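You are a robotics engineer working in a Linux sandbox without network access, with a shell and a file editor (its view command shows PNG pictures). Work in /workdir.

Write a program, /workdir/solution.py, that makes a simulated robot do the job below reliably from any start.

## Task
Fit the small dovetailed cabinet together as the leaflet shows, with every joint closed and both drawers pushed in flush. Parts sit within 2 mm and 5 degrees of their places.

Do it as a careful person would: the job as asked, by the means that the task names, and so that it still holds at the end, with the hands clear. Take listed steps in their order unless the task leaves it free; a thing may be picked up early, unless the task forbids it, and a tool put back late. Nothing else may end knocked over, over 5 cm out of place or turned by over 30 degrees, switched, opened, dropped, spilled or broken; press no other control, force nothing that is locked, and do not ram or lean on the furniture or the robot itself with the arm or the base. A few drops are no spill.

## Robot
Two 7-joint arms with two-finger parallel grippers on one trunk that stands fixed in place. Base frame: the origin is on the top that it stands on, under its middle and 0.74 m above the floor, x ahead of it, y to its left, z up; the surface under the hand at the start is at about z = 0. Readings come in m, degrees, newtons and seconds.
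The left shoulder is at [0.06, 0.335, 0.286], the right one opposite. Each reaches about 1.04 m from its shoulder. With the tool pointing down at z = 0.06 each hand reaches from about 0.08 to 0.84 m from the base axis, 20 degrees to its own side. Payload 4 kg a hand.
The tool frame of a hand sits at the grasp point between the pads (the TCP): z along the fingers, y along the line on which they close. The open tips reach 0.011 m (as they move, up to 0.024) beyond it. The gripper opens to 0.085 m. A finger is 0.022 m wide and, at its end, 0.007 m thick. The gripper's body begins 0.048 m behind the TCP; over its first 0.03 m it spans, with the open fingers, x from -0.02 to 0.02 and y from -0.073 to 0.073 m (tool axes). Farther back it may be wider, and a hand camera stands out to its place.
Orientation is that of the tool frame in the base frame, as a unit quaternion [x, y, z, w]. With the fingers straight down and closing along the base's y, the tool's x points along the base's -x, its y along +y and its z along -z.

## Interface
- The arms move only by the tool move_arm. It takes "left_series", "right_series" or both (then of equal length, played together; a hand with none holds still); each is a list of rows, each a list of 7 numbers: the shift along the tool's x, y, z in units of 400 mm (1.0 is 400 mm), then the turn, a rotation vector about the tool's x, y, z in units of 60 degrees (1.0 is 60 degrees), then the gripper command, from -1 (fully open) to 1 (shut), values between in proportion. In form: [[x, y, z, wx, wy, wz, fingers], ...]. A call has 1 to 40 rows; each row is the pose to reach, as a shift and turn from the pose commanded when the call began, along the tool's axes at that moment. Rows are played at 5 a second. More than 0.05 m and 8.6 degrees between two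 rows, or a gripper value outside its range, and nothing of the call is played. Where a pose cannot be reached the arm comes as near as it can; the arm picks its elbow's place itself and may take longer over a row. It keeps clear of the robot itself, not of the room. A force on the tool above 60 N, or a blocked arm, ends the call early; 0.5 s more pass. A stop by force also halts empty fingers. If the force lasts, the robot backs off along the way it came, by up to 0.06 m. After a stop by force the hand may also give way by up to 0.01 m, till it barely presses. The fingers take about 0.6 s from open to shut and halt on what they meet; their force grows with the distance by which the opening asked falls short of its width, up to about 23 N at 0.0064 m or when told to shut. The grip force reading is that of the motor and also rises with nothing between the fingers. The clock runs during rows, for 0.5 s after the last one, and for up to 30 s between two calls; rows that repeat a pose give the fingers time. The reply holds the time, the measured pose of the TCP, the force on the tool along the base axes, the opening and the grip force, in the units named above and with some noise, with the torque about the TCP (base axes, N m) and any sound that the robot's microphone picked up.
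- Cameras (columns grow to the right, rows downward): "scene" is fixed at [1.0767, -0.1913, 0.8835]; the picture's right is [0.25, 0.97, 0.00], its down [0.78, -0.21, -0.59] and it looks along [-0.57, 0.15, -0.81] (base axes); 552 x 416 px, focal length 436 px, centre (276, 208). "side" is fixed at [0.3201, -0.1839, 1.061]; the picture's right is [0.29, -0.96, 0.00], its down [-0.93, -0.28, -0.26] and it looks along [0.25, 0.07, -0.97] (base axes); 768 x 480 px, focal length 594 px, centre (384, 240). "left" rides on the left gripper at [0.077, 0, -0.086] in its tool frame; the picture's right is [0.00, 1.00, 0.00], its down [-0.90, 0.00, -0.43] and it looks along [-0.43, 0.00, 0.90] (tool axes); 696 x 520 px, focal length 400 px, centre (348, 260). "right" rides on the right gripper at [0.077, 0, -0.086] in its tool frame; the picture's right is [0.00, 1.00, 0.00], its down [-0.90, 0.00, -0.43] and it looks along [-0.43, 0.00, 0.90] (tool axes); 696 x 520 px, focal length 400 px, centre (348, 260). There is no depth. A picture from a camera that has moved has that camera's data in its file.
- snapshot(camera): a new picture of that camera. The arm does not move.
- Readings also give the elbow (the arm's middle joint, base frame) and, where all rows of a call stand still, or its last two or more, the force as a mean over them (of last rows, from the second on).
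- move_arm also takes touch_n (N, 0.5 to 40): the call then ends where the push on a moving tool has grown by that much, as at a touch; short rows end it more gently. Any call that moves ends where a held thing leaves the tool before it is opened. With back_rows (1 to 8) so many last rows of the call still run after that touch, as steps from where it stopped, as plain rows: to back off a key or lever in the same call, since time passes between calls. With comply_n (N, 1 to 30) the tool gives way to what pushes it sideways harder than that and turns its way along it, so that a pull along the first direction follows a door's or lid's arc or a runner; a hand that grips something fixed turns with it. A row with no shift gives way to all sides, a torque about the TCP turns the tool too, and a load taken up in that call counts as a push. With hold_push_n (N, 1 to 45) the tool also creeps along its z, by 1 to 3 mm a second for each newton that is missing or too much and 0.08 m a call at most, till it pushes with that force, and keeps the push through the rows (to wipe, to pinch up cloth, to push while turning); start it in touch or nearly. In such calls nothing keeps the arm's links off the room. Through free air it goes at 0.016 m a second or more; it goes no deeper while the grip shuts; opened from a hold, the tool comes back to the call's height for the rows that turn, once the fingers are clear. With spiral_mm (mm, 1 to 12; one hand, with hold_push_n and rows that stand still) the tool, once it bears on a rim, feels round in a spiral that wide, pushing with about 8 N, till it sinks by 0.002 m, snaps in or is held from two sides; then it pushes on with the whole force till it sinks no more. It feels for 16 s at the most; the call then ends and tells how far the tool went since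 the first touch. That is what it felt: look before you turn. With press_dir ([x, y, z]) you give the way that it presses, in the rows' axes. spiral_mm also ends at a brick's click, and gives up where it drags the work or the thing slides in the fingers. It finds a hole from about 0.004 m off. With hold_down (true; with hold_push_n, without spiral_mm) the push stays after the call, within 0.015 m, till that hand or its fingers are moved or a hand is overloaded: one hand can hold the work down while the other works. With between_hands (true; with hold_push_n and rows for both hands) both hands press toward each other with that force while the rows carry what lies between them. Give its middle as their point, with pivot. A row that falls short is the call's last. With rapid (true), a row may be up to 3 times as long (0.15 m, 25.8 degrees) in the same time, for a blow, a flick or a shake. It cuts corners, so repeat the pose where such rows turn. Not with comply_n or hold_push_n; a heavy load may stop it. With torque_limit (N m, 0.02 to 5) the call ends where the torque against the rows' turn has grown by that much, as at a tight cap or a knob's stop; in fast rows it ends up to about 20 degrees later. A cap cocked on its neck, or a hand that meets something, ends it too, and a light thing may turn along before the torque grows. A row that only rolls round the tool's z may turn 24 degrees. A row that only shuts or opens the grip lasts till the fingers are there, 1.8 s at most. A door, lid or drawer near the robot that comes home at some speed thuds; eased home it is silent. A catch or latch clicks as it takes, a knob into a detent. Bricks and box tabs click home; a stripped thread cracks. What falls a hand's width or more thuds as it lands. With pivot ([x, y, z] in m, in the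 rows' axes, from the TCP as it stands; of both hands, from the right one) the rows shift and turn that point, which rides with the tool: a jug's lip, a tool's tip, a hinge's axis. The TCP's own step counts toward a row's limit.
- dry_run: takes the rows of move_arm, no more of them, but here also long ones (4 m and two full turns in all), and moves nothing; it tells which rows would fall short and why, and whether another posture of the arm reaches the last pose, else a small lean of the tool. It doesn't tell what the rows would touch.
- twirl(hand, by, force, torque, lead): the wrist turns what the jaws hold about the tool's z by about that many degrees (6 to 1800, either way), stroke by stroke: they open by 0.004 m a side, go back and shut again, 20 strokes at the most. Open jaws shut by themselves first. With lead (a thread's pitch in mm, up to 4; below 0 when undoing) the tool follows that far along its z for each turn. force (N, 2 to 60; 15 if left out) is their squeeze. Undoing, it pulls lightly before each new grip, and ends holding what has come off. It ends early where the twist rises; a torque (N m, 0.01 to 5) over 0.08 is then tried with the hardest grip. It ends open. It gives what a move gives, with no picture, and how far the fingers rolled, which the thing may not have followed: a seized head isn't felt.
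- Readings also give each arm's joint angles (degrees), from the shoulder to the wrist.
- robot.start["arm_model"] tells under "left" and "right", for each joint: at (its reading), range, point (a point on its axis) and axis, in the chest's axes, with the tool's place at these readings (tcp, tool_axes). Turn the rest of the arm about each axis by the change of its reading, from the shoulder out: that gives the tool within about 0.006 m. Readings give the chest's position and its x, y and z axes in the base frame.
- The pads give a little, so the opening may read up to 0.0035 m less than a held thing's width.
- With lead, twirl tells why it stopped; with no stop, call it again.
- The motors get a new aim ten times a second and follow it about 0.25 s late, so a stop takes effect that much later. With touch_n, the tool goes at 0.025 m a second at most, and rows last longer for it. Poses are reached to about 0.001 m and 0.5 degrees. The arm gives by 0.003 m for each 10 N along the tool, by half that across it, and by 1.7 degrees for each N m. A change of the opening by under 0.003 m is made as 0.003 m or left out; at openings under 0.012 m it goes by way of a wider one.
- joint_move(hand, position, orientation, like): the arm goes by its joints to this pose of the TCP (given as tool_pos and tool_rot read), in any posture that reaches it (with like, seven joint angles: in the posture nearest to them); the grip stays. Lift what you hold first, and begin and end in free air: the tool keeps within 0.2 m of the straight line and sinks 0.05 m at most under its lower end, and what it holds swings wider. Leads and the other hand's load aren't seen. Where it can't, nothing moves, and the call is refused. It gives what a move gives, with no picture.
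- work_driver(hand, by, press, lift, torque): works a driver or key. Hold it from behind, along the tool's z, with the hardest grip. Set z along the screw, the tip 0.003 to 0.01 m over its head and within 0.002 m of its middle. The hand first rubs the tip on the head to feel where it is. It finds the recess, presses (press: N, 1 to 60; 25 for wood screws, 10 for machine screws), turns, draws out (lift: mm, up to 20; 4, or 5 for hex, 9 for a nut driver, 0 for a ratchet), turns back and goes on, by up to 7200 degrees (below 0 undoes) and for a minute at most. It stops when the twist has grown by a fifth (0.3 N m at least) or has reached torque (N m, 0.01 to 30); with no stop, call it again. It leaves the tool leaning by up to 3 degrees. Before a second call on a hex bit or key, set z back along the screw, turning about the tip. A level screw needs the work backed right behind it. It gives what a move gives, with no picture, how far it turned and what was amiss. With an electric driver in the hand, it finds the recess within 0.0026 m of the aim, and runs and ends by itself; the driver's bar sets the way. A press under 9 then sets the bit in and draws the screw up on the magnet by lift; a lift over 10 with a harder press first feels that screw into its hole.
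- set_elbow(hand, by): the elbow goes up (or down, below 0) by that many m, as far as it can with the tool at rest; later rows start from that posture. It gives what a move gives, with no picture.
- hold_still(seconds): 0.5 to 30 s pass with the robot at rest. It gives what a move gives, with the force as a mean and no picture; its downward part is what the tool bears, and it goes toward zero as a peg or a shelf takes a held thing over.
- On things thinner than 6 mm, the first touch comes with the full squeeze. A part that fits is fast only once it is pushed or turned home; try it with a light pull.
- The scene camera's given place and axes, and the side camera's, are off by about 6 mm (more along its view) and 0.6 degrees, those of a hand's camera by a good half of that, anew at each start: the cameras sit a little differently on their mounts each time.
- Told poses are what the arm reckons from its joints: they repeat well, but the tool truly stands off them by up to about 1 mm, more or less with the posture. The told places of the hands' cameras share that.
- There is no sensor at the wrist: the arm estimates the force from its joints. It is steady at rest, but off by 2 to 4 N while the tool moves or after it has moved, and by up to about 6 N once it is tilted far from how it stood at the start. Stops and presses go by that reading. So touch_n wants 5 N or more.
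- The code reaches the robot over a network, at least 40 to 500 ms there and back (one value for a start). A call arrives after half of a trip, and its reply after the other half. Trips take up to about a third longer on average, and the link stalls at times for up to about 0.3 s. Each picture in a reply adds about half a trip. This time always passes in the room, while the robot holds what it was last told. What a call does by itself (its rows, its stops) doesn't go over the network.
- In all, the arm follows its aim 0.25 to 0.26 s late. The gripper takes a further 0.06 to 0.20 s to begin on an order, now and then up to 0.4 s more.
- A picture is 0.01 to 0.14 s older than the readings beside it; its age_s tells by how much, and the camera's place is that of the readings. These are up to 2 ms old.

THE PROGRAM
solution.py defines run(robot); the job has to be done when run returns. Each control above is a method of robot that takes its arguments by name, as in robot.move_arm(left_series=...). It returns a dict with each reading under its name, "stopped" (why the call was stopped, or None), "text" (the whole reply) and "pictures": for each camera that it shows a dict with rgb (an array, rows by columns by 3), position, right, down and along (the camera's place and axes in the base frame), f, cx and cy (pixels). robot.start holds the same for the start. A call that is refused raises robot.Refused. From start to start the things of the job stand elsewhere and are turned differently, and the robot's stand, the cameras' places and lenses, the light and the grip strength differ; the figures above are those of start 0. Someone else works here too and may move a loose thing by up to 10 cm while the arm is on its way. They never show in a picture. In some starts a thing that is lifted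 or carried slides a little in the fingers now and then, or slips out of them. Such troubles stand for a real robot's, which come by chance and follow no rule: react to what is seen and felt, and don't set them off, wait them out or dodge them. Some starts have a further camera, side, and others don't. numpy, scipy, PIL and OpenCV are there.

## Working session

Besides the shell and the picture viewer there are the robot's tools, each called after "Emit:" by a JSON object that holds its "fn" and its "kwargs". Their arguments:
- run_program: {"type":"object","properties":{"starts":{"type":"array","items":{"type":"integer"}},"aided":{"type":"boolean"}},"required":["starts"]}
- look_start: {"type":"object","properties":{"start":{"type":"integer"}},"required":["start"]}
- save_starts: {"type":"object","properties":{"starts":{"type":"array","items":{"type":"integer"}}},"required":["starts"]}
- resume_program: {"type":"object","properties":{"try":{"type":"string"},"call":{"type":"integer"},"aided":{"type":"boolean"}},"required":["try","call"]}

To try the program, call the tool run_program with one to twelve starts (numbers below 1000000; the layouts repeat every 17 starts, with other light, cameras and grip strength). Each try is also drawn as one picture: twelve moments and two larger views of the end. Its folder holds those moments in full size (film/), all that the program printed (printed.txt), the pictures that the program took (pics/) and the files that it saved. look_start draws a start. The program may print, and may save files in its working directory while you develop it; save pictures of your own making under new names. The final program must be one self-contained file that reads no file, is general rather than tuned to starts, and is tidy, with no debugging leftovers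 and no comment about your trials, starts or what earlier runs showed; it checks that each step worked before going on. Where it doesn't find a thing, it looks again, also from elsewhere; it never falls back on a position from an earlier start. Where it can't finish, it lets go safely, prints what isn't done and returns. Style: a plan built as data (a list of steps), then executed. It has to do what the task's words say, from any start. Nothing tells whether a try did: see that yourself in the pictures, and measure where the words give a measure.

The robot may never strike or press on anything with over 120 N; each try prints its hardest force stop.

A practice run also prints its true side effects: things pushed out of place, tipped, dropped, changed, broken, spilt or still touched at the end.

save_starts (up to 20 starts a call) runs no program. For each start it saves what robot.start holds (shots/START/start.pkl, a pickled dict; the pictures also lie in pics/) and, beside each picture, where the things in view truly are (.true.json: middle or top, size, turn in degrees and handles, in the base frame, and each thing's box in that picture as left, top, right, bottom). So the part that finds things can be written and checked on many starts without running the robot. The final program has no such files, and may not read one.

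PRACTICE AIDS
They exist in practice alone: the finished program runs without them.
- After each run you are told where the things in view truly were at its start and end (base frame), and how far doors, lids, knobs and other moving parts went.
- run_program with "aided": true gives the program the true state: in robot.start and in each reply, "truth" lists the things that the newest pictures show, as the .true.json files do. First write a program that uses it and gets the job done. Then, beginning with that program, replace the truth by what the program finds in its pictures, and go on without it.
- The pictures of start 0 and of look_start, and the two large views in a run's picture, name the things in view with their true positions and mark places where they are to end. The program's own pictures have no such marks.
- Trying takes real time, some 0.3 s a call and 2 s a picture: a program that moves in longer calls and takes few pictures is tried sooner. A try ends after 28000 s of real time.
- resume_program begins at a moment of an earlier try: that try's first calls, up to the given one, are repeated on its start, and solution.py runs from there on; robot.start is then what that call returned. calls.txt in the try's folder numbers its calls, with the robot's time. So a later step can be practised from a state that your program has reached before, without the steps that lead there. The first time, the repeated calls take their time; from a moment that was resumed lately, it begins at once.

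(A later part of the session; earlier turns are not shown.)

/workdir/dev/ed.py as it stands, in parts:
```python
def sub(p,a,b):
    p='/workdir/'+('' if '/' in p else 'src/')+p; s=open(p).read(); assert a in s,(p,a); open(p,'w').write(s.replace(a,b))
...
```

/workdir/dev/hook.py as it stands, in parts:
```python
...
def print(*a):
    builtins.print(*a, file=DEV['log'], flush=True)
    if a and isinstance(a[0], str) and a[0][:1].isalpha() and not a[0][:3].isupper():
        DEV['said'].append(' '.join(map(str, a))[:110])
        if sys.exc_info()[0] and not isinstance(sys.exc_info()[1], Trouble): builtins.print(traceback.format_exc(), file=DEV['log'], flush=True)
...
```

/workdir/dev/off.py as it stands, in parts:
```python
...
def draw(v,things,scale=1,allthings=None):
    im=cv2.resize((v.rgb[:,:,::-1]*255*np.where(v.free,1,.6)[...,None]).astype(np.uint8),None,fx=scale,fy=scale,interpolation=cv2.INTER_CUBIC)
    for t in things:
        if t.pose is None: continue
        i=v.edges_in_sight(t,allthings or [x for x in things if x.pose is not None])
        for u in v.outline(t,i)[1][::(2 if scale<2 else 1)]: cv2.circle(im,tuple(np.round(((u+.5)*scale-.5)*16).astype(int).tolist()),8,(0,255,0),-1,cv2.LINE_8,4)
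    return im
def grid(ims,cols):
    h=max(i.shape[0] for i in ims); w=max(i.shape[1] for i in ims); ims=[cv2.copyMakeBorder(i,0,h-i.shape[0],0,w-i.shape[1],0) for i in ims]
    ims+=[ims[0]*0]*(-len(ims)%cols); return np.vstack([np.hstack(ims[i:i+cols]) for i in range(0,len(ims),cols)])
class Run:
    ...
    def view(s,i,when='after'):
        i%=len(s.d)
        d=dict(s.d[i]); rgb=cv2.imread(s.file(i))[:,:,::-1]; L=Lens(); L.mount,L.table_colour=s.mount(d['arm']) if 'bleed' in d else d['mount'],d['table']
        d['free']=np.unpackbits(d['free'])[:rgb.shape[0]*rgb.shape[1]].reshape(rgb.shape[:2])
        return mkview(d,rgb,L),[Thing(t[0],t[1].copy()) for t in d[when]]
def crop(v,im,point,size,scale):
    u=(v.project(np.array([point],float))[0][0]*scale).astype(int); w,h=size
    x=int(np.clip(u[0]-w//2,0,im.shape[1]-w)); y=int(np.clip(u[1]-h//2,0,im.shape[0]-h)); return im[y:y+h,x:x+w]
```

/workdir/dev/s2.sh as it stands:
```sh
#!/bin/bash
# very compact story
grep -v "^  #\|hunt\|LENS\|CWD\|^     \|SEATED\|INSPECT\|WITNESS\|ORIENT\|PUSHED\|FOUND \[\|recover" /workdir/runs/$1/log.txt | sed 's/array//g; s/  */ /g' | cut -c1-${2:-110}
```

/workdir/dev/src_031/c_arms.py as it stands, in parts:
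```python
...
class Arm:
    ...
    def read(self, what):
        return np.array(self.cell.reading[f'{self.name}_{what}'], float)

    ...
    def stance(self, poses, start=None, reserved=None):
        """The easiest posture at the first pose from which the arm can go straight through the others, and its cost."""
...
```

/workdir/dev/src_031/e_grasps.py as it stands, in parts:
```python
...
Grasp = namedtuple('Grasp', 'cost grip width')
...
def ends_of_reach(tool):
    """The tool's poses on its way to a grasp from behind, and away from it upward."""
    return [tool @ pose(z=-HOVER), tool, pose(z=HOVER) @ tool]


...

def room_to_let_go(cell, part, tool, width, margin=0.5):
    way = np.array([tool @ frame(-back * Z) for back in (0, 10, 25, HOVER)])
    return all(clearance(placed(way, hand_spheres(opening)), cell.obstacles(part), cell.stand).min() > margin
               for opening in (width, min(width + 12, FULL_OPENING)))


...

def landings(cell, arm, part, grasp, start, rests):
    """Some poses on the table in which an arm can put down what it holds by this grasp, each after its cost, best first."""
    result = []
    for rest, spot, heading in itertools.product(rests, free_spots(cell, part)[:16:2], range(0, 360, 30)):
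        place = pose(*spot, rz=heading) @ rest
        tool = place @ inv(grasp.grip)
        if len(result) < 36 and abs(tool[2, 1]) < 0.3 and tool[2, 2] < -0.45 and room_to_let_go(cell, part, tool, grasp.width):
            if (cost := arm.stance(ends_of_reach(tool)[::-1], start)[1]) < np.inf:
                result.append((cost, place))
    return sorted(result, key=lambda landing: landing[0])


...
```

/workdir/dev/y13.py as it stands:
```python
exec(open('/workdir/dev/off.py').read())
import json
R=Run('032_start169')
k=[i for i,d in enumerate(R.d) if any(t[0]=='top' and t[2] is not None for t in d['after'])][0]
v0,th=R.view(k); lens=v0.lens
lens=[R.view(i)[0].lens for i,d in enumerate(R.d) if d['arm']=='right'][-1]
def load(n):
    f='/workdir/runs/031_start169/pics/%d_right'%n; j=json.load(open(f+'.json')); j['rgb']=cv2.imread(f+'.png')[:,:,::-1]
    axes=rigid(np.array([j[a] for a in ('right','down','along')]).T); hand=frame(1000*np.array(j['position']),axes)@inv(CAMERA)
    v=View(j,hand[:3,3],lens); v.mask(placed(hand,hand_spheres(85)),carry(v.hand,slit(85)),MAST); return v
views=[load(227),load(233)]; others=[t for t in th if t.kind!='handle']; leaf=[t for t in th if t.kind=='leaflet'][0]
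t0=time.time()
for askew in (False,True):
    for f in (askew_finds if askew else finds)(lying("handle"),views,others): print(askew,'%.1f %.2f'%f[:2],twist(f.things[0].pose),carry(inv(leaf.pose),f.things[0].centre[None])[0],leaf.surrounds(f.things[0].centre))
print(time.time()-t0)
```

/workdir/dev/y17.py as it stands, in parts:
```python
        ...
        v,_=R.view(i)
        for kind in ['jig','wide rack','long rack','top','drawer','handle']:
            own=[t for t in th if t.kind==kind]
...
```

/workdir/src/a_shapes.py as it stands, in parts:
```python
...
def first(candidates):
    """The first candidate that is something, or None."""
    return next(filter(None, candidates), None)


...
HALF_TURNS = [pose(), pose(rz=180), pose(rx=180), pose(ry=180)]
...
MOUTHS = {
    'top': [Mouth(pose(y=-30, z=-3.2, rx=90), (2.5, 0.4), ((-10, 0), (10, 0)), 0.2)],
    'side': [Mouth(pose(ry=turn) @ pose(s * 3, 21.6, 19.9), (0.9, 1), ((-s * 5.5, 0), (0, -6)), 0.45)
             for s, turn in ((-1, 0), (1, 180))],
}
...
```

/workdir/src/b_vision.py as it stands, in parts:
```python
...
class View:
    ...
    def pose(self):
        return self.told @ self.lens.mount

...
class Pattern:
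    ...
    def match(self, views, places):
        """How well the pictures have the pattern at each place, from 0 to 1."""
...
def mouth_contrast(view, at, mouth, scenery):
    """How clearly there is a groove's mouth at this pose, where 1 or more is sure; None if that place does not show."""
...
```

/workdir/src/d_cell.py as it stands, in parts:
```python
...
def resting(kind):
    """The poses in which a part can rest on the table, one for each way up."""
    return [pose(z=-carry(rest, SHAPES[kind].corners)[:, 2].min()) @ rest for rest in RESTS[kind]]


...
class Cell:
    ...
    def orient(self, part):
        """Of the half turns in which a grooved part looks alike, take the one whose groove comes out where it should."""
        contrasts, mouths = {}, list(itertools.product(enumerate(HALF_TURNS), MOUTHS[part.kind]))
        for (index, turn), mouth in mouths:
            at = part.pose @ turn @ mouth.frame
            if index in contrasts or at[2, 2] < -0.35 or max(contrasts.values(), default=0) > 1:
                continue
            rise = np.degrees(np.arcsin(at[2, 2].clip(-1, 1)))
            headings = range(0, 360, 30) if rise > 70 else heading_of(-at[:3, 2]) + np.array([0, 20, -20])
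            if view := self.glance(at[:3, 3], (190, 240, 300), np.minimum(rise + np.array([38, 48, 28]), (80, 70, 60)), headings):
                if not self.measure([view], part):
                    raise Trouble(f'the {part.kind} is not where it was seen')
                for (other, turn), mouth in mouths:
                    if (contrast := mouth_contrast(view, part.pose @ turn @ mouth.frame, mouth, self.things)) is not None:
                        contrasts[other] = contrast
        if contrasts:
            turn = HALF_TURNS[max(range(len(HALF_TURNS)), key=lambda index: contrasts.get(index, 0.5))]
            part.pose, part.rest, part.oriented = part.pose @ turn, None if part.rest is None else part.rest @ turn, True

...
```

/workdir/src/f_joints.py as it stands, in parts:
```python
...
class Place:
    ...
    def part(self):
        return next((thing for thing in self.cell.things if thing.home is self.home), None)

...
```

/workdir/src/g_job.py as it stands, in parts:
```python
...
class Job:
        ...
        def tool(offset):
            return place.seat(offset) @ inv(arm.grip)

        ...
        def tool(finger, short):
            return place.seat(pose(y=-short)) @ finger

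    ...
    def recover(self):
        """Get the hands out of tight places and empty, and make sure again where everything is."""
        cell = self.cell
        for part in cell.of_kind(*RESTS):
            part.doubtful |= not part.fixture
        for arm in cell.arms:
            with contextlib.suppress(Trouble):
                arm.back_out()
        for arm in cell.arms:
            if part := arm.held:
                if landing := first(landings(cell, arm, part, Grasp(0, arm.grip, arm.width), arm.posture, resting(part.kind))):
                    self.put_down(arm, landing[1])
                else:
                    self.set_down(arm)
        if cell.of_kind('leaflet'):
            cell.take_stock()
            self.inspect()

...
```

```bash
cd /workdir; python3 dev/y13.py | sort -k2,2nr | head -3; sed -e "s/\['jig','wide rack','long rack','top','drawer','handle'\]/['handle']/" -e "s/elif min(d)>40: .*/elif min(d)>40 and f.grade>.4: near=min(th,key=lambda t:norm(t.centre-f.things[0].centre)); print(path[14:],i,'%.1f %.2f'%f[:2],f.things[0].centre.round(),near.kind,(inv(near.pose)@f.things[0].pose)[:3,3].round()); ims.append(crop(v,draw(v,f.things,3),f.things[0].centre,(330,330),3))/" -e "s/^good=/ims=[]; good=/" -e '/^for k in good/d' dev/y17.py > dev/y18.py; echo "cv2.imwrite('pics/v.png',grid(ims[:16],4))" >> dev/y18.py; python3 dev/y18.py src '029*' '030*' '032*' '025*'
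```

```text
True 7.2 0.69 [428.94  16.97   9.42  54.42 108.04  85.16] [  49.37 -209.45    3.53] [False]
True 7.0 0.68 [428.86  16.89   9.33  55.52 109.69  83.3 ] [  49.46 -209.52    3.43] [False]
False 4.6 0.57 [429.64  17.54  10.35  47.91  95.57  95.34] [  48.69 -208.86    4.45] [False]
025_start134 1 0.0 0.41 [ 700. -275.   15.] leaflet [284. 125.  15.]
025_start134 1 0.1 0.48 [ 703. -263.   14.] leaflet [272. 128.  14.]
029_start142 1 0.1 0.49 [ 754. -186.   14.] leaflet [286. 163.   7.]
029_start144 0 0.0 0.40 [ -80. -239.   13.] side [ 376. -154.   24.]
029_start144 3 0.3 0.45 [ -78. -281.   15.] side [ 374. -195.   22.]
029_start144 3 0.3 0.45 [ -79. -277.   14.] side [ 374. -192.   23.]
029_start144 3 0.4 0.47 [ -79. -188.   15.] side [ 374. -102.   22.]
029_start144 3 0.5 0.48 [ -79. -186.   15.] side [ 374. -100.   22.]
029_start144 3 0.5 0.48 [ -79. -220.   15.] side [ 374. -134.   22.]
029_start144 3 0.5 0.48 [ -79. -220.   15.] side [ 374. -135.   23.]
029_start144 3 0.4 0.46 [ -78. -233.   15.] side [ 374. -148.   22.]
029_start144 3 0.4 0.46 [ -79. -232.   15.] side [ 374. -146.   23.]
029_start144 3 0.5 0.48 [ -79. -182.   15.] side [374. -97.  22.]
029_start144 3 0.5 0.47 [ -79. -183.   15.] side [374. -98.  22.]
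029_start144 4 0.6 0.53 [ 468. -138.    7.] handle [44.  2. -8.]
029_start144 4 0.5 0.51 [ 467. -135.    6.] handle [41.  2. -8.]
029_start150 1 0.1 0.49 [ 702. -401.   15.] leaflet [298. 199.   8.]
029_start500016 0 0.6 0.50 [ -81. -239.   14.] side [ 377. -152.   23.]
029_start500016 0 0.7 0.51 [ -81. -239.   14.] side [ 377. -152.   23.]
029_start500016 0 0.1 0.42 [ -81. -209.   15.] side [ 376. -122.   23.]
029_start500016 0 0.6 0.50 [ -81. -239.   14.] side [ 377. -152.   23.]
029_start500016 0 0.7 0.50 [ -81. -239.   14.] side [ 377. -152.   23.]
029_start500016 0 0.2 0.42 [ -81. -199.   15.] side [ 376. -112.   22.]
029_start500016 0 0.9 0.55 [ -80. -195.   15.] side [ 376. -107.   22.]
029_start500016 0 0.2 0.43 [ -81. -281.   16.] side [ 376. -193.   22.]
030_start157 1 0.1 0.48 [752. 137.  14.] leaflet [-236.  129.    9.]
030_start157 1 0.1 0.49 [725. 133.  14.] leaflet [-232.  101.    9.]
030_start159 1 0.1 0.48 [ 753. -186.   14.] leaflet [288. 161.   7.]
030_start159 1 0.1 0.42 [ 726. -204.   14.] leaflet [305. 133.   8.]
030_start159 1 0.0 0.40 [ 725. -203.   15.] leaflet [303. 132.   9.]
030_start159 1 0.0 0.40 [ 725. -203.   15.] leaflet [303. 132.   9.]
030_start161 0 0.0 0.41 [ -82. -238.   14.] side [ 376. -154.   22.]
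030_start161 0 0.0 0.40 [ -82. -238.   14.] side [ 376. -154.   22.]
030_start161 0 0.0 0.40 [ -82. -238.   14.] side [ 376. -154.   23.]
030_start161 0 0.0 0.41 [ -82. -238.   13.] side [ 377. -154.   23.]
030_start161 2 0.0 0.40 [ -81. -237.   15.] side [ 375. -153.   21.]
030_start161 2 0.2 0.43 [ -82. -239.   13.] side [ 377. -155.   23.]
030_start161 2 0.1 0.42 [ -82. -238.   14.] side [ 376. -154.   23.]
030_start161 2 0.1 0.42 [ -82. -238.   13.] side [ 376. -154.   23.]
030_start161 2 0.0 0.40 [ -82. -250.   14.] side [ 376. -166.   23.]
030_start501002 0 0.2 0.42 [ -81. -238.   15.] side [ 376. -152.   22.]
030_start501002 0 0.2 0.42 [ -81. -239.   14.] side [ 376. -153.   22.]
```

View /workdir/pics/v.png

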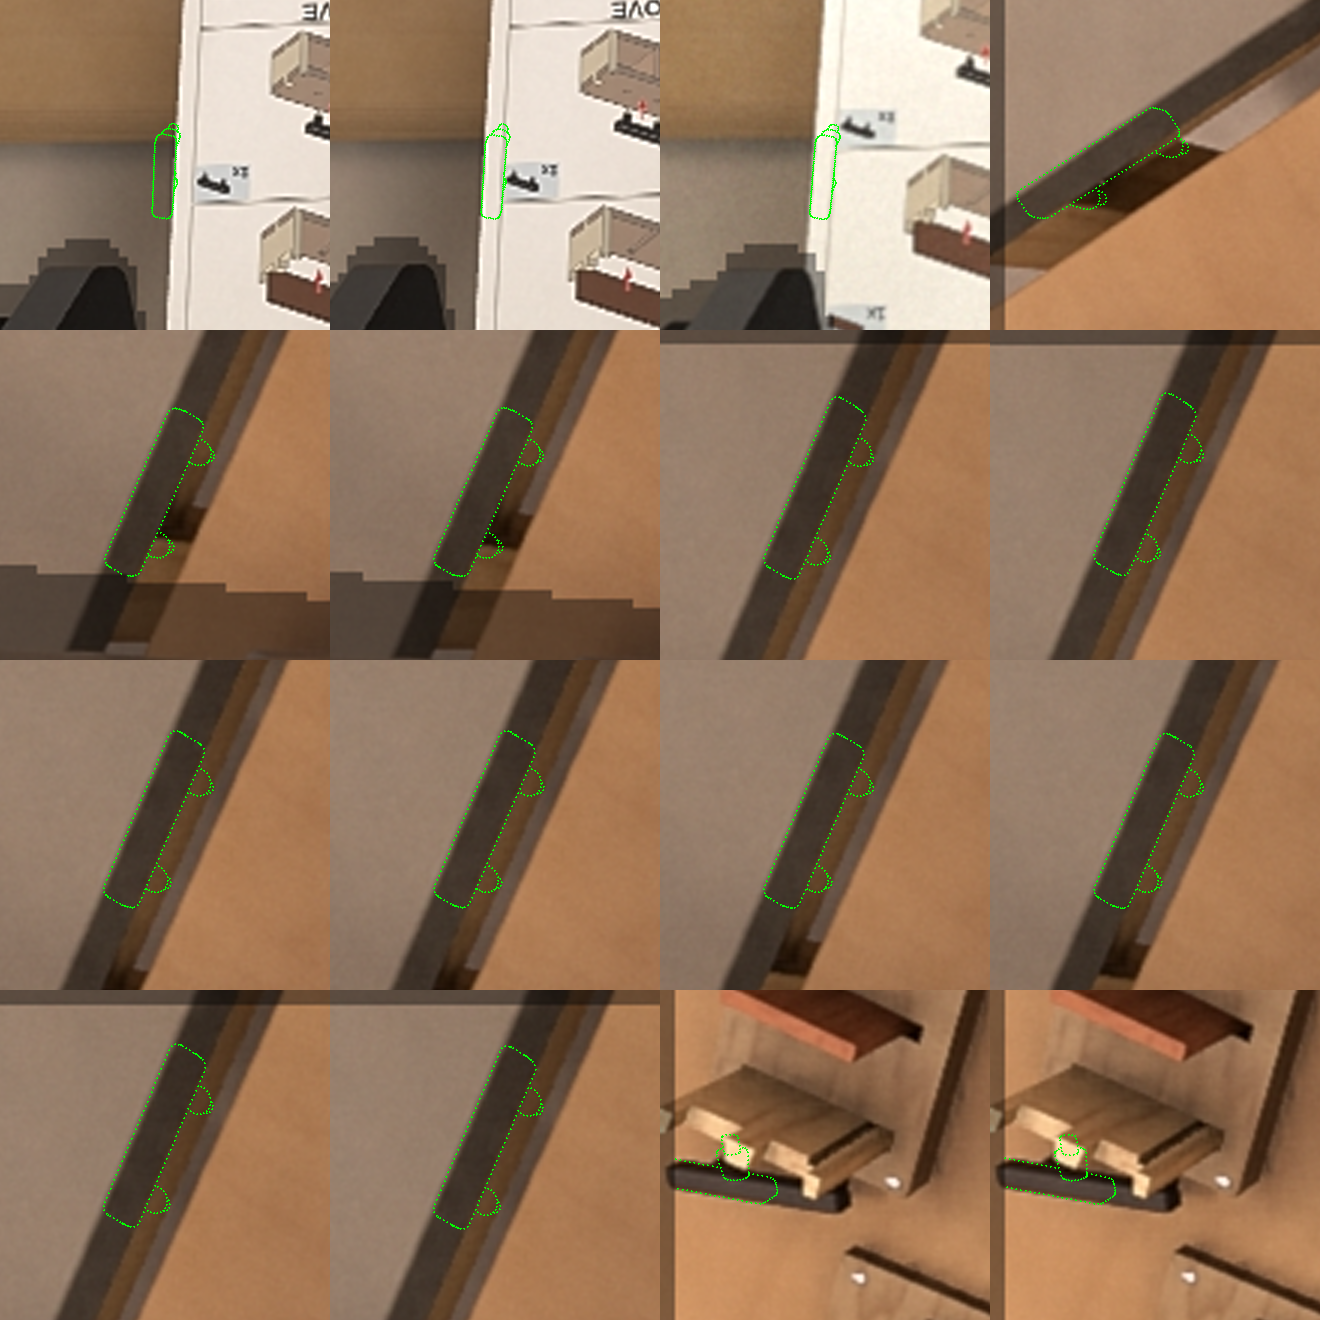

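```bash
cd /workdir; dev/s2.sh 032_start163 130 | tail -32; grep -n "ORIENT top\|PICK top\|Trouble: the top\|measure top" runs/032_start163/log.txt; awk '/PICK top/{c++} c==1' runs/032_start163/log.txt | grep -v hunt | cut -c1-170 | sed -n '8,50p'
```

```text
PICK side right cost 42 w 60 open 80 lean 0 grip [-0. 0. 26.] at [215. 256. 37.] 
===== fit ('back panel',)
PICK back panel right cost 25 w 4 open 24 lean 0 grip [-0. 0. 22.] at [368. 201. 28.] 
===== fit ('divider',)
PICK divider right cost 27 w 8 open 28 lean 0 grip [-0. -0. 25.] at [215. 201. 30.] 
===== inspect 
===== fit ('top',)
PICK top right cost 55 w 60 open 80 lean 0 grip [34. 0. 15.] at [ 393. -113. 6.] 
Trouble: the top does not go in.
REFOUND True top [296.2 -21.59 73.99 -0.04 -0.03 89.85] True
===== fit ('top',)
PICK top right cost 52 w 60 open 80 lean 0 grip [-14. 0. 15.] at [297. -22. 74.] 
===== fit ('handle',)
PICK handle right cost 60 w 72 open 85 lean 10 grip [ 2. 0. 17.] at [163. -89. 15.] 
Trouble: the handle slipped out of the right hand.
REFOUND True handle [197.09 -69.26 14.77 0.02 0.01 -49.2 ] False
===== fit ('handle',)
PICK handle right cost 53 w 72 open 85 lean 10 grip [ 2. -0. 17.] at [197. -69. 15.] 
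===== fit ('drawer',)
PICK drawer right cost 61 w 55 open 75 lean 20 grip [-11. -0. 25.] at [ 306. -245. 19.] 
===== push ('drawer',)
===== fit ('drawer',)
PICK drawer left cost 92 w 55 open 75 lean 10 grip [-14. -0. 21.] at [ 183. -260. 20.] 
Trouble: the drawer slipped out of the left hand.
REFOUND True drawer [ 161.48 -201.61 19.23 -0.05 -0.05 137.48] False
===== fit ('drawer',)
PICK drawer left cost 79 w 55 open 75 lean 10 grip [-13. -0. 29.] at [ 161. -202. 19.] 
===== push ('drawer',)
===== inspect 
===== square 
===== withdraw 
The cabinet is together.
248:     measure top [ 392.74 -113.      5.65   -0.03    0.16  -94.99] grade 0.88 True
249:ORIENT top [ 392.74 -113.      5.65   -0.03    0.16  -94.99] True
250:PICK top right cost 55 w 60 open 80 lean 0 grip [34.  0. 15.] at [ 393. -113.    6.] 
254:     measure top [ 392.9  -113.6     5.06   -0.17   -0.1   -95.01] grade 0.83 True
258:     measure top [ 392.82 -113.67    5.57    0.21    0.07  -94.98] grade 0.86 True
519:Trouble: the top does not go in.
537:     measure top [ 392.82 -113.67    5.57    0.21    0.07  -94.98] grade 0.01 False
569:     measure top [296.59 -21.96  74.03  -0.21  -0.29  89.91] grade 0.94 True
570:ORIENT top [296.59 -21.96  74.03  -0.21  -0.29  89.91] True
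571:PICK top right cost 52 w 60 open 80 lean 0 grip [-14.   0.  15.] at [297. -22.  74.] 
575:     measure top [296.02 -21.66  74.71   0.24  -0.19  89.89] grade 0.88 True
579:     measure top [296.38 -21.95  74.36  -0.04  -0.21  89.9 ] grade 0.83 True
  #153 r look 47 
     measure top [ 392.82 -113.67    5.57    0.21    0.07  -94.98] grade 0.86 True
  #154 r move_  [ 390.1 -147.7   20.5] F [-1.3  2.1  0.5] w 60.1 t 245   
  #155 r move_  [ 390.  -147.    85.9] F [ 0.2  1.1 -2.2] w 60.1 t 248   
  #156 r joint  [384.7 -77.7 132.7] q [ 26.  26. -18. 112.  15.  40.  34.] dq 0 w 60.1 t 249   
  #157 r joint  [295.2 -61.5 107.4] q [ 47.  24.  -2. 120.   1.  37.  40.] dq 2 w 60.1 t 251   
  #158 r look 48 
  #159 r move_  [295.5 -61.5 107.1] F [-0.3 -0.4  1.4] w 60.1 t 252   
WITNESS False
  #160 r look 49 
     TRUE    rel [ 0.  0. 78.] tilt 0 yaw 0.0
     observe rel [ 0.53  0.14 77.68  0.05  0.04 -0.16] grip [33.56  0.01 14.7 ] jig [294.53 -28.27   0.64   0.08   0.04 -89.85] grade 0.92 0.21 
  #161 r move_ {'touch_n': 9} [295.5 -61.5 107.2] F [-0.3 -0.4  1.4] w 60.1 t 254   
  #162 r move_ {'touch_n': 9} [295.6 -61.2  92.6] F [-0.6  0.3 -0.2] w 60.1 t 255   
  #163 r look 50 
     TRUE    rel [ 0.  0. 63.] tilt 0 yaw 0.0
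     observe rel [ 0.26  0.22 63.18  0.06  0.05 -0.16] grip [33.56  0.01 14.7 ] jig [294.53 -28.27   0.64   0.08   0.04 -89.85] grade 0.91 0.17 
  #164 r move_  [295.6 -61.2  92.3] F [-0.5  0.4 -0.3] w 60.1 t 257   
  #165 r move_ {'touch_n': 9} [295.6 -61.3  85.3] F [-0.2  0.7  0.1] w 60.1 t 259   
  #166 r look 51 
     TRUE    rel [ 0.  0. 56.] tilt 0 yaw 0.0
     observe rel [ 0.37  0.23 55.87  0.09  0.03 -0.16] grip [33.56  0.01 14.69] jig [294.53 -28.27   0.64   0.08   0.04 -89.85] grade 0.91 0.42 
     lag 0.2
  #167 r move_ {'touch_n': 9} [296.  -61.   81.7] F [-0.8  0.1  5.4] w 60.1 t 261   
  #168 r look 52 
     TRUE    rel [-1.  0. 52.] tilt 0 yaw 0.0
     observe rel [-0.01  0.57 52.46 -0.07  0.33 -0.14] grip [33.56  0.01 14.69] jig [294.53 -28.27   0.64   0.08   0.04 -89.85] grade 0.91 0.48 
     lag 3.1
  #169 r move_  [296.1 -61.6  85. ] F [-1.1  0.2 -1. ] w 60.1 t 262   
  #170 r move_  [295.6 -60.7  92. ] F [-2.1 -0.2 -1.1] w 60.1 t 263   
  #171 r look 53 
     TRUE    rel [-1.  0. 62.] tilt 0 yaw 0.0
     observe rel [-0.24  0.23 62.59  0.07  0.07 -0.16] grip [33.55  0.01 14.7 ] jig [294.53 -28.27   0.64   0.08   0.04 -89.85] grade 0.91 0.21 
  #172 r move_  [295.6 -60.9  91.8] F [-2.1 -0.2 -1.1] w 60.1 t 264   
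  #173 r move_ {'touch_n': 9} [295.4 -60.8  84.9] F [-3.1  0.8  0. ] w 60.1 t 266   
  #174 r look 54 
     TRUE    rel [ 0.  0. 55.] tilt 0 yaw 0.0
     observe rel [-0.13  0.03 55.48  0.06  0.05 -0.16] grip [33.55  0.02 14.7 ] jig [294.53 -28.27   0.64   0.08   0.04 -89.85] grade 0.91 0.62 
     lag -0.2
  #175 r move_ {'touch_n': 9} [295.9 -60.7  81.8] F [-2.5  0.5  3.5] w 60.1 t 268   
  #176 r look 55 
     TRUE    rel [-1.  0. 52.] tilt 0 yaw 0.0
     observe rel [-0.31  0.47 52.57 -0.09  0.35 -0.16] grip [33.57  0.01 14.69] jig [294.53 -28.27   0.64   0.08   0.04 -89.85] grade 0.91 0.60 
```

```bash
cd /workdir; sed -n 290,600p runs/032_start163/log.txt | grep "lag\|WITNESS\|TRUE\|Trouble\|PUTDOWN\|SEATED\|INSPECT" | sed 's/  */ /g' | tr '\n' ';' | sed 's/TRUE rel//g; s/tilt 0//g' | cut -c1-3500; echo; sed -n 515,536p runs/032_start163/log.txt | cut -c1-150; grep -n "SEATED" runs/032_start163/log.txt | head -12; cat dev/v1.py
```

```text
  [ 0. 0. 55.]  yaw 0.0; lag -0.2;  [-1. 0. 52.]  yaw 0.0; lag 3.2;WITNESS True;  [ 0. 0. 63.]  yaw 0.0;  [ 1. -1. 59.]  yaw 0.0; lag 4.0;  [ 1. -1. 63.]  yaw 0.0;  [ 0. -1. 56.]  yaw 0.0; lag 0.3;  [-1. 0. 52.]  yaw 0.0; lag 3.1;  [ 0. -1. 63.]  yaw 0.0;  [ 0. -1. 56.]  yaw 0.0; lag 0.8;  [ 0. 0. 52.]  yaw 0.0; lag 2.8;  [ 0. 0. 63.]  yaw 0.0;  [ 0. -1. 56.]  yaw 0.0; lag 0.6;  [ 0. 0. 52.]  yaw 0.0; lag 2.9;  [-1. 0. 63.]  yaw 0.0;  [ 1. 0. 56.]  yaw 0.0; lag 0.4;  [ 1. 0. 52.]  yaw 0.0; lag 2.2;  [ 1. 0. 63.]  yaw 0.0;  [-1. 0. 59.] tilt 1 yaw 0.0; lag 4.4;  [-1. -1. 63.]  yaw 0.0;  [ 1. -1. 56.]  yaw 0.0; lag 0.3;  [ 1. -1. 52.]  yaw 0.0; lag 2.3;  [ 0. 0. 63.]  yaw 0.0;  [-2. 0. 59.] tilt 1 yaw 0.0; lag 4.1;  [-2. 0. 63.]  yaw 0.0;  [ 0. 0. 59.]  yaw 0.0; lag 3.9;  [ 0. 0. 63.]  yaw 0.0;  [-4. 0. 59.] tilt 1 yaw 0.0; lag 4.1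;  [-3. 0. 62.]  yaw 0.0;  [-1. 0. 59.] tilt 1 yaw 0.0; lag 4.5;  [-1. 0. 62.]  yaw 0.0;  [-2. -1. 59.] tilt 1 yaw 0.0; lag 4.4;  [-2. -1. 63.] tilt 1 yaw 0.0;  [-1. 0. 56.] tilt 1 yaw 0.0; lag 1.5;  [ 0. 0. 52.] tilt 1 yaw 0.0; lag 3.7;  [ 0. 0. 63.] tilt 1 yaw 0.0;  [-4. 0. 59.]  yaw 0.0; lag 4.5;Trouble: the top does not go in.;SEATED True side [ 0.07 -0.17 0. -0. -0. -0.11] [7.5 9.6];SEATED True side [-0.18 -0.15 -0. 0. -0. -0.13] [12.2 14.5];SEATED True divider [-0.2 -0.12 0. -0. 0. -0.58] [3.9 4.9];SEATED True back panel [-0.52 -0.07 -0. -0. -0. -0.21] [0. 0.5];INSPECT creep 1.8;  [ 0. 0. 76.] tilt 4 yaw 0.0;  [ 1. -1. 63.]  yaw 0.0;  [ 1. 0. 56.]  yaw 0.0; lag 0.2;

     TRUE    rel [-4.  0. 59.] tilt 0 yaw 0.0
     observe rel [-4.73  0.24 59.58  0.1   0.52 -0.22] grip [33.58 -0.   14.08] jig [295.74 -28.78   0.87  -0.04   0.05 -89.66] grade 0.76 0.75 W
     lag 4.5
  #305 r move_  [293.6 -57.1  92. ] F [-0.6  0.2  0.1] w 60.1 t 375   
Trouble: the top does not go in.
===== recover 
  #306 r move_  [296.4 -58.3 107.2] F [ 0.3  0.6 -0.9] w 60.1 t 376   
  #307 r move_  [296.4 -59.3 106.7] F [ 0.   1.  -0.6] w 60.1 t 377   
  #308 r move_ {'touch_n': 6} [295.6 -58.5  89.2] F [-1.6  0.   1.7] w 60.1 t 379 STOP stopped in row 4 (right hand): the force on the tool changed by
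  #309 r move_  [296.1 -55.3  89.3] F [-1.3 -1.   0.8] w 60.1 t 380   
  #310 r move_  [296.1 -55.2  89.3] F [-0.4 -0.9  0.1] w 72.5 t 381   
  #311 r move_  [296.  -55.6 154.4] F [-1.2  0.3 -0.1] w 72.5 t 384   
  #312 l joint  [561.  329.  754.7] q [  4.  -5.   3.  60.   1.  60. -51.] dq 4 w 85.0 t 386   
  #313 r move_  [295.8 -56.  154.4] F [-0.8 -0.4  0. ] w 85.0 t 388   
  #314 r joint  [296.4  -7.1 138.2] q [ 51.  23.  -2. 112.  -2.  42.  39.] dq 2 w 85.0 t 389   
  #315 r move_  [296.7  -7.3 138.7] F [-0.4 -2.7 -0.3] w 85.0 t 390   
  #316 r look 125 
  #317 r move_  [296.7  -7.3 138.6] F [-0.4 -2.7 -0.3] w 85.0 t 391   
  #318 r joint  [295.2 -52.2 126.1] q [ 37.  21.  -2. 122. -21.  36. -16.] dq 1 w 85.0 t 395   
  #319 r joint  [309.2 -94.6 119.8] q [ 25.  20.  -0. 130. -41.  31. -69.] dq 1 w 85.0 t 398   
  #320 r move_  [309.2 -94.5 119.9] F [-0.7  1.  -1.4] w 85.0 t 399   
  #321 r look 126 
72:SEATED True side [0.12 0.28 0.   0.   0.   0.34] [25.2 30.1]
113:SEATED True side [ 0.18 -0.03 -0.   -0.    0.   -0.31] [25.9 30.1]
182:SEATED True back panel [-0.72  0.15  0.   -0.    0.    0.03] [4.5 5.5]
230:SEATED True divider [ 0.04  0.1   0.   -0.    0.   -0.34] [5.9 7.5]
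238:SEATED True side [ 0.58  0.23 -0.    0.   -0.   -0.48] [22.4 25.1]
239:SEATED True side [-0.22 -0.09 -0.    0.    0.    0.05] [22.3 24.6]
240:SEATED True divider [ 0.04 -0.36  0.   -0.    0.   -0.2 ] [6.6 7.7]
241:SEATED True back panel [-0.85 -0.5   0.   -0.   -0.    0.  ] [2.8 3.9]
559:SEATED True side [ 0.07 -0.17  0.   -0.   -0.   -0.11] [7.5 9.6]
560:SEATED True side [-0.18 -0.15 -0.    0.   -0.   -0.13] [12.2 14.5]
561:SEATED True divider [-0.2  -0.12  0.   -0.    0.   -0.58] [3.9 4.9]
562:SEATED True back panel [-0.52 -0.07 -0.   -0.   -0.   -0.21] [0.  0.5]
exec(open('/workdir/dev/off.py').read())
R=Run(sys.argv[1]); idx=[int(a) for a in sys.argv[2].split(',')]; sc=float(sys.argv[3]) if len(sys.argv)>3 else 1; cols=int(sys.argv[4]) if len(sys.argv)>4 else 2
box=[int(a) for a in sys.argv[5].split(',')] if len(sys.argv)>5 else (0,0,696,520)
ims=[]
for i in idx:
    v,th=R.view(i); im=draw(v,th,sc); im=im[int(box[1]*sc):int(box[3]*sc),int(box[0]*sc):int(box[2]*sc)].copy(); cv2.putText(im,str(i),(5,20),0,.7,(0,255,255),2); ims.append(im)
cv2.imwrite('/workdir/pics/v.png',grid(ims,cols))
```

```bash
cd /workdir; sed -n 242,250p runs/032_start163/log.txt | cut -c1-150; cat > dev/y19.py <<'EOF'
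exec(open('/workdir/dev/off.py').read())
import re
ims=[]
for path in sorted(sum((glob.glob('/workdir/runs/'+g) for g in sys.argv[1:]),[])):
    R=Run(path); last=None; pend=[]
    for l in open(path+'/log.txt'):
        if m:=re.match(r'  #\d+ . look (\d+)',l): last=int(m[1])
        if (m:=re.match(r'     measure top \[(.*)\]',l)): pend.append(last)
        if l.startswith('PICK') or l.startswith('====='): pend=[]
        if l.startswith('ORIENT top'):
            for i in pend:
                v,th=R.view(i); t=[t for t in th if t.kind=='top'][0]; out=[]
                for k,turn in enumerate(HALF_TURNS):
                    at=t.pose@turn@MOUTHS['top'][0].frame; c=mouth_contrast(v,at,MOUTHS['top'][0],th)
                    if c is not None:
                        out.append('%d:%.2f'%(k,c))
                        if k<2 and len(sys.argv)==2: ims.append(crop(v,draw(v,[t],4,th),at[:3,3],(600,400),4))
                print(path[14:],i,out,'d %.0f'%norm(v.pose[:3,3]-t.centre))
            pend=[]
if ims: cv2.imwrite('pics/v.png',grid(ims,2))
EOF
python3 dev/y19.py '02[3589]*' '03[02]*'; python3 dev/y19.py 032_start163
```

```text
INSPECT creep 1.0
===== fit ('top',)
  #144 r move_  [217.2 -28.3 155.3] F [ 0.8 -1.4 -0.2] w 85.0 t 230   
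  #145 r joint  [ 335.4 -107.6   85.6] q [ 33.  26. -22. 132.  60.  28.  67.] dq 1 w 85.0 t 233   
  #146 r move_  [ 335.4 -107.7   85.7] F [-0.6 -1.3  0.9] w 85.0 t 234   
  #147 r look 45 
     measure top [ 392.74 -113.      5.65   -0.03    0.16  -94.99] grade 0.88 True
ORIENT top [ 392.74 -113.      5.65   -0.03    0.16  -94.99] True
PICK top right cost 55 w 60 open 80 lean 0 grip [34.  0. 15.] at [ 393. -113.    6.] 
023_start125 43 ['0:0.26', '3:0.07'] d 217
023_start125 44 ['0:2.03', '3:0.07'] d 265
023_start126 53 ['0:0.08', '3:0.21'] d 213
023_start126 54 ['0:1.42', '3:0.05'] d 212
023_start127 47 ['0:1.20', '3:0.16'] d 330
023_start127 48 [] d 195
023_start127 49 [] d 244
023_start127 50 [] d 236
023_start127 51 ['0:1.05', '3:0.10'] d 325
023_start128 45 ['0:0.15', '3:0.09'] d 211
023_start128 46 ['0:1.70', '3:0.12'] d 210
023_start129 43 [] d 264
023_start129 44 [] d 219
023_start129 45 [] d 265
023_start129 46 [] d 219
023_start129 47 [] d 168
023_start129 48 [] d 107
023_start129 50 [] d 307
023_start129 51 ['0:1.65', '3:0.10'] d 256
023_start130 43 ['0:1.43', '3:0.14'] d 212
023_start130 52 ['0:1.24', '3:0.21'] d 262
023_start132 43 ['1:0.22', '2:0.18'] d 216
023_start133 43 ['0:0.23', '3:0.19'] d 260
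023_start133 132 ['0:3.09', '3:0.27'] d 209
023_start134 55 ['0:2.12', '3:0.13'] d 268
023_start134 126 ['0:1.47', '3:0.11'] d 270
023_start137 46 ['0:1.68', '3:0.15'] d 259
025_start133 43 ['1:0.18', '2:0.15'] d 260
025_start134 43 ['0:1.76', '3:0.09'] d 269
025_start138 43 ['0:1.63', '3:0.08'] d 207
025_start139 64 ['0:2.13', '3:0.11'] d 210
025_start140 47 ['1:0.12', '2:0.13'] d 213
025_start141 48 ['0:1.86', '3:0.11'] d 212
028_start500016 53 ['0:0.25', '3:0.19'] d 222
028_start500016 54 ['0:1.83', '3:0.18'] d 221
028_start500016 77 [] d 250
028_start500016 78 ['0:1.83', '3:0.06'] d 224
028_start501009 61 ['0:1.74', '3:0.10'] d 221
028_start502003 56 [] d 213
028_start502003 57 ['3:0.14'] d 257
028_start503001 103 ['0:1.35', '3:0.15'] d 211
028_start503001 111 ['0:1.65', '3:0.24'] d 211
028_start505006 62 ['1:0.27', '2:0.18'] d 218
028_start505010 61 ['0:1.31', '3:0.08'] d 327
028_start505010 63 [] d 243
028_start505010 64 [] d 245
028_start505010 65 ['0:1.89', '3:0.02'] d 215
029_start142 75 ['0:2.04', '3:0.21'] d 215
029_start144 48 ['0:2.19', '3:0.09'] d 321
029_start144 50 [] d 237
029_start144 51 [] d 239
029_start144 52 ['0:2.19', '3:0.11'] d 209
029_start146 45 ['0:1.36', '3:0.08'] d 216
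029_start150 45 ['1:0.23', '2:0.02'] d 257
029_start156 54 ['0:2.17', '3:0.09'] d 213
029_start500016 61 ['0:1.68', '3:0.12'] d 221
029_start500016 75 ['0:2.62', '3:0.14'] d 221
029_start502003 54 [] d 213
029_start502003 55 [] d 213
029_start502003 56 [] d 163
029_start502003 57 [] d 101
029_start502003 59 [] d 300
029_start502003 60 ['0:1.52', '3:0.03'] d 259
029_start502003 69 ['0:1.50', '3:0.14'] d 258
030_start157 45 ['1:0.04', '2:0.27'] d 212
030_start157 54 ['3:0.19'] d 260
030_start157 55 ['0:2.40', '3:0.26'] d 260
030_start158 49 ['0:0.03', '3:0.13'] d 269
030_start158 50 ['0:1.58', '3:0.05'] d 213
030_start159 45 ['0:0.08', '3:0.07'] d 212
030_start159 46 ['0:1.56', '3:0.23'] d 261
030_start160 49 ['0:0.05', '3:0.08'] d 217
030_start160 50 ['0:1.62', '3:0.06'] d 216
030_start161 46 ['0:1.52', '3:0.05'] d 325
030_start161 48 [] d 235
030_start161 49 [] d 225
030_start161 50 ['0:1.56', '3:0.24'] d 206
030_start501002 63 ['0:2.08', '3:0.12'] d 207
032_start163 45 ['0:0.55', '3:0.18'] d 216
032_start163 131 ['0:2.78', '3:0.08'] d 218
032_start169 45 ['0:0.08', '3:0.15'] d 213
032_start169 46 ['0:1.57', '3:0.14'] d 217
032_start163 45 ['0:0.55', '3:0.18'] d 216
032_start163 131 ['0:2.78', '3:0.08'] d 218
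```

View /workdir/pics/v.png

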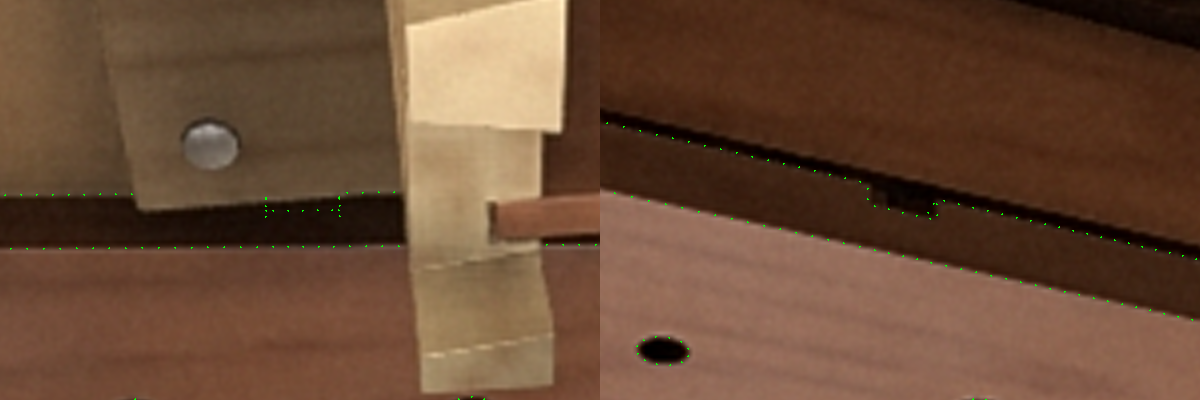

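```bash
cd /workdir; cat > /tmp/e.py <<'EOF'
exec(open('/workdir/dev/ed.py').read())
sub('d_cell.py',"contrasts.get(index, 0.5)","contrasts.get(index, 0.75)")
sub('e_grasps.py',"def landings(cell, arm, part, grasp, start, rests):","def landings(cell, arm, part, grasp, start, rests, margin=0.5):")
sub('e_grasps.py',"""        if len(result) < 36 and abs(tool[2, 1]) < 0.3 and tool[2, 2] < -0.45 and room_to_let_go(cell, part, tool, grasp.width):
            if (cost := arm.stance(ends_of_reach(tool)[::-1], start)[1]) < np.inf:
                result.append((cost, place))
""","""        if (len(result) < 36 and abs(tool[2, 1]) < 0.3 and tool[2, 2] < -0.45
                and room_to_let_go(cell, part, tool, grasp.width, margin)
                and (cost := arm.stance(ends_of_reach(tool)[::-1], start)[1]) < np.inf):
            result.append((cost, place))
""")
sub('e_grasps.py',"def room_to_let_go(cell, part, tool, width, margin=0.5):","def room_to_let_go(cell, part, tool, width, margin):")
sub('g_job.py',"""                if landing := first(landings(cell, arm, part, Grasp(0, arm.grip, arm.width), arm.posture, resting(part.kind))):
""","""                grasp = Grasp(0, arm.grip, arm.width)
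                if landing := first(landings(cell, arm, part, grasp, arm.posture, resting(part.kind), margin=-3)):
""")
EOF
python3 /tmp/e.py; grep -n "room_to_let_go" src/*.py; cat > dev/y20.py <<'EOF'
exec(open('/workdir/dev/off.py').read())
import re
for path in sorted(sum((glob.glob('/workdir/runs/'+g) for g in sys.argv[1:]),[])):
    R=Run(path); last=None; pend=[]; o=[]
    for l in open(path+'/log.txt'):
        if m:=re.match(r'  #\d+ . look (\d+)',l): last=int(m[1])
        if (m:=re.match(r'     measure side \[(.*)\]',l)): pend.append((last,np.array(m[1].split(),float)[:3]))
        if l.startswith('PICK') or l.startswith('====='): pend=[]
        if l.startswith('ORIENT side'):
            for i,p in pend[-2:]:
                v,th=R.view(i); t=min((t for t in th if t.kind=='side'),key=lambda t:norm(t.centre-p)); out={}
                for k,turn in enumerate(HALF_TURNS):
                    for mo in MOUTHS['side']:
                        c=mouth_contrast(v,t.pose@turn@mo.frame,mo,th)
                        if c is not None: out[k]=c
                o.append('/'.join('%.1f'%c for c in sorted(out.values())[::-1][:2]))
            pend=[]
    print(path[14:],*o)
EOF
python3 dev/y20.py '02[3589]*' '03[02]*'
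```

```text
src/e_grasps.py:78:def room_to_let_go(cell, part, tool, width, margin):
src/e_grasps.py:103:                and room_to_let_go(cell, part, tool, grasp.width, margin)
src/f_joints.py:133:                and room_to_let_go(cell, part, tools[-1], width, margin - 1)
023_start125 2.1/0.2 1.5/0.3
023_start126 1.7/0.2 1.5/0.3
023_start127 1.8/0.2 1.3/0.2
023_start128 1.8/0.2 1.5/0.3
023_start129 1.4/0.3 1.7/0.3
023_start130 2.1/0.2 1.7/0.3
023_start132 1.9/0.2 1.9/0.3
023_start133 2.0/0.2 1.8/0.3
023_start134 1.8/0.2 1.7/0.3
023_start137 2.0/0.2 0.3/0.3 0.3/0.3
025_start133 2.1/0.2 1.8/0.3
025_start134 1.7/0.2 1.7/0.3
025_start138 1.9/0.2 1.6/0.3
025_start139 2.1/0.2 1.8/0.3 0.4/0.3 0.5/0.2
025_start140 2.1/0.2 1.7/0.3
025_start141 2.3/0.1 1.5/0.3
028_start500016 1.7/0.3 1.3/0.2 1.7/0.2
028_start501009 2.0/0.2 1.6/0.3
028_start502003 2.0/0.2 1.7/0.3
028_start503001 2.2/0.2 1.6/0.3 0.7/0.3
028_start505006 2.3/0.2 1.4/0.4
028_start505010 2.0/0.3 1.3/0.2
029_start142 1.8/0.2 1.8/0.2 0.5/0.5 0.5/0.2
029_start144 2.1/0.3 1.4/0.3
029_start146 2.1/0.2 1.5/0.4
029_start150 1.8/0.3 1.9/0.3
029_start156 2.2/0.3 1.7/0.3
029_start500016 1.8/0.3 1.3/0.2 1.9/0.2
029_start501002 2.0/0.2 1.4/0.2 1.4/0.2 1.5/0.3 1.7/0.2 1.4/0.3 0.2  1.5/0.4 1.3/0.2 0.9/0.5
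029_start502003 2.0/0.2 1.6/0.4
030_start157 2.3/0.2 1.4/0.4
030_start158 1.2/0.4 1.5/0.3
030_start159 1.8/0.2 1.5/0.2
030_start160 1.7/0.2 1.5/0.3
030_start161 1.8/0.4 1.6/0.2
030_start501002 1.9/0.2 1.5/0.2
032_start163 2.1/0.3 2.0/0.3
032_start169 2.0/0.2 1.0/0.3
```

```bash
cd /workdir; sed -i 's/contrasts.get(index, 0.75)/contrasts.get(index, 0.65)/' src/d_cell.py; ./build.sh; timeout 500 python3 dev/f1.py 16 2>&1 | cut -c1-400
```

```text
16 side:r31 W side:r41 W back:l35 W divi:r28 W top:r50 NOWIT hand:r77 PUT hand:r98 W draw:l69 W draw:l66 W 251 25s []
```

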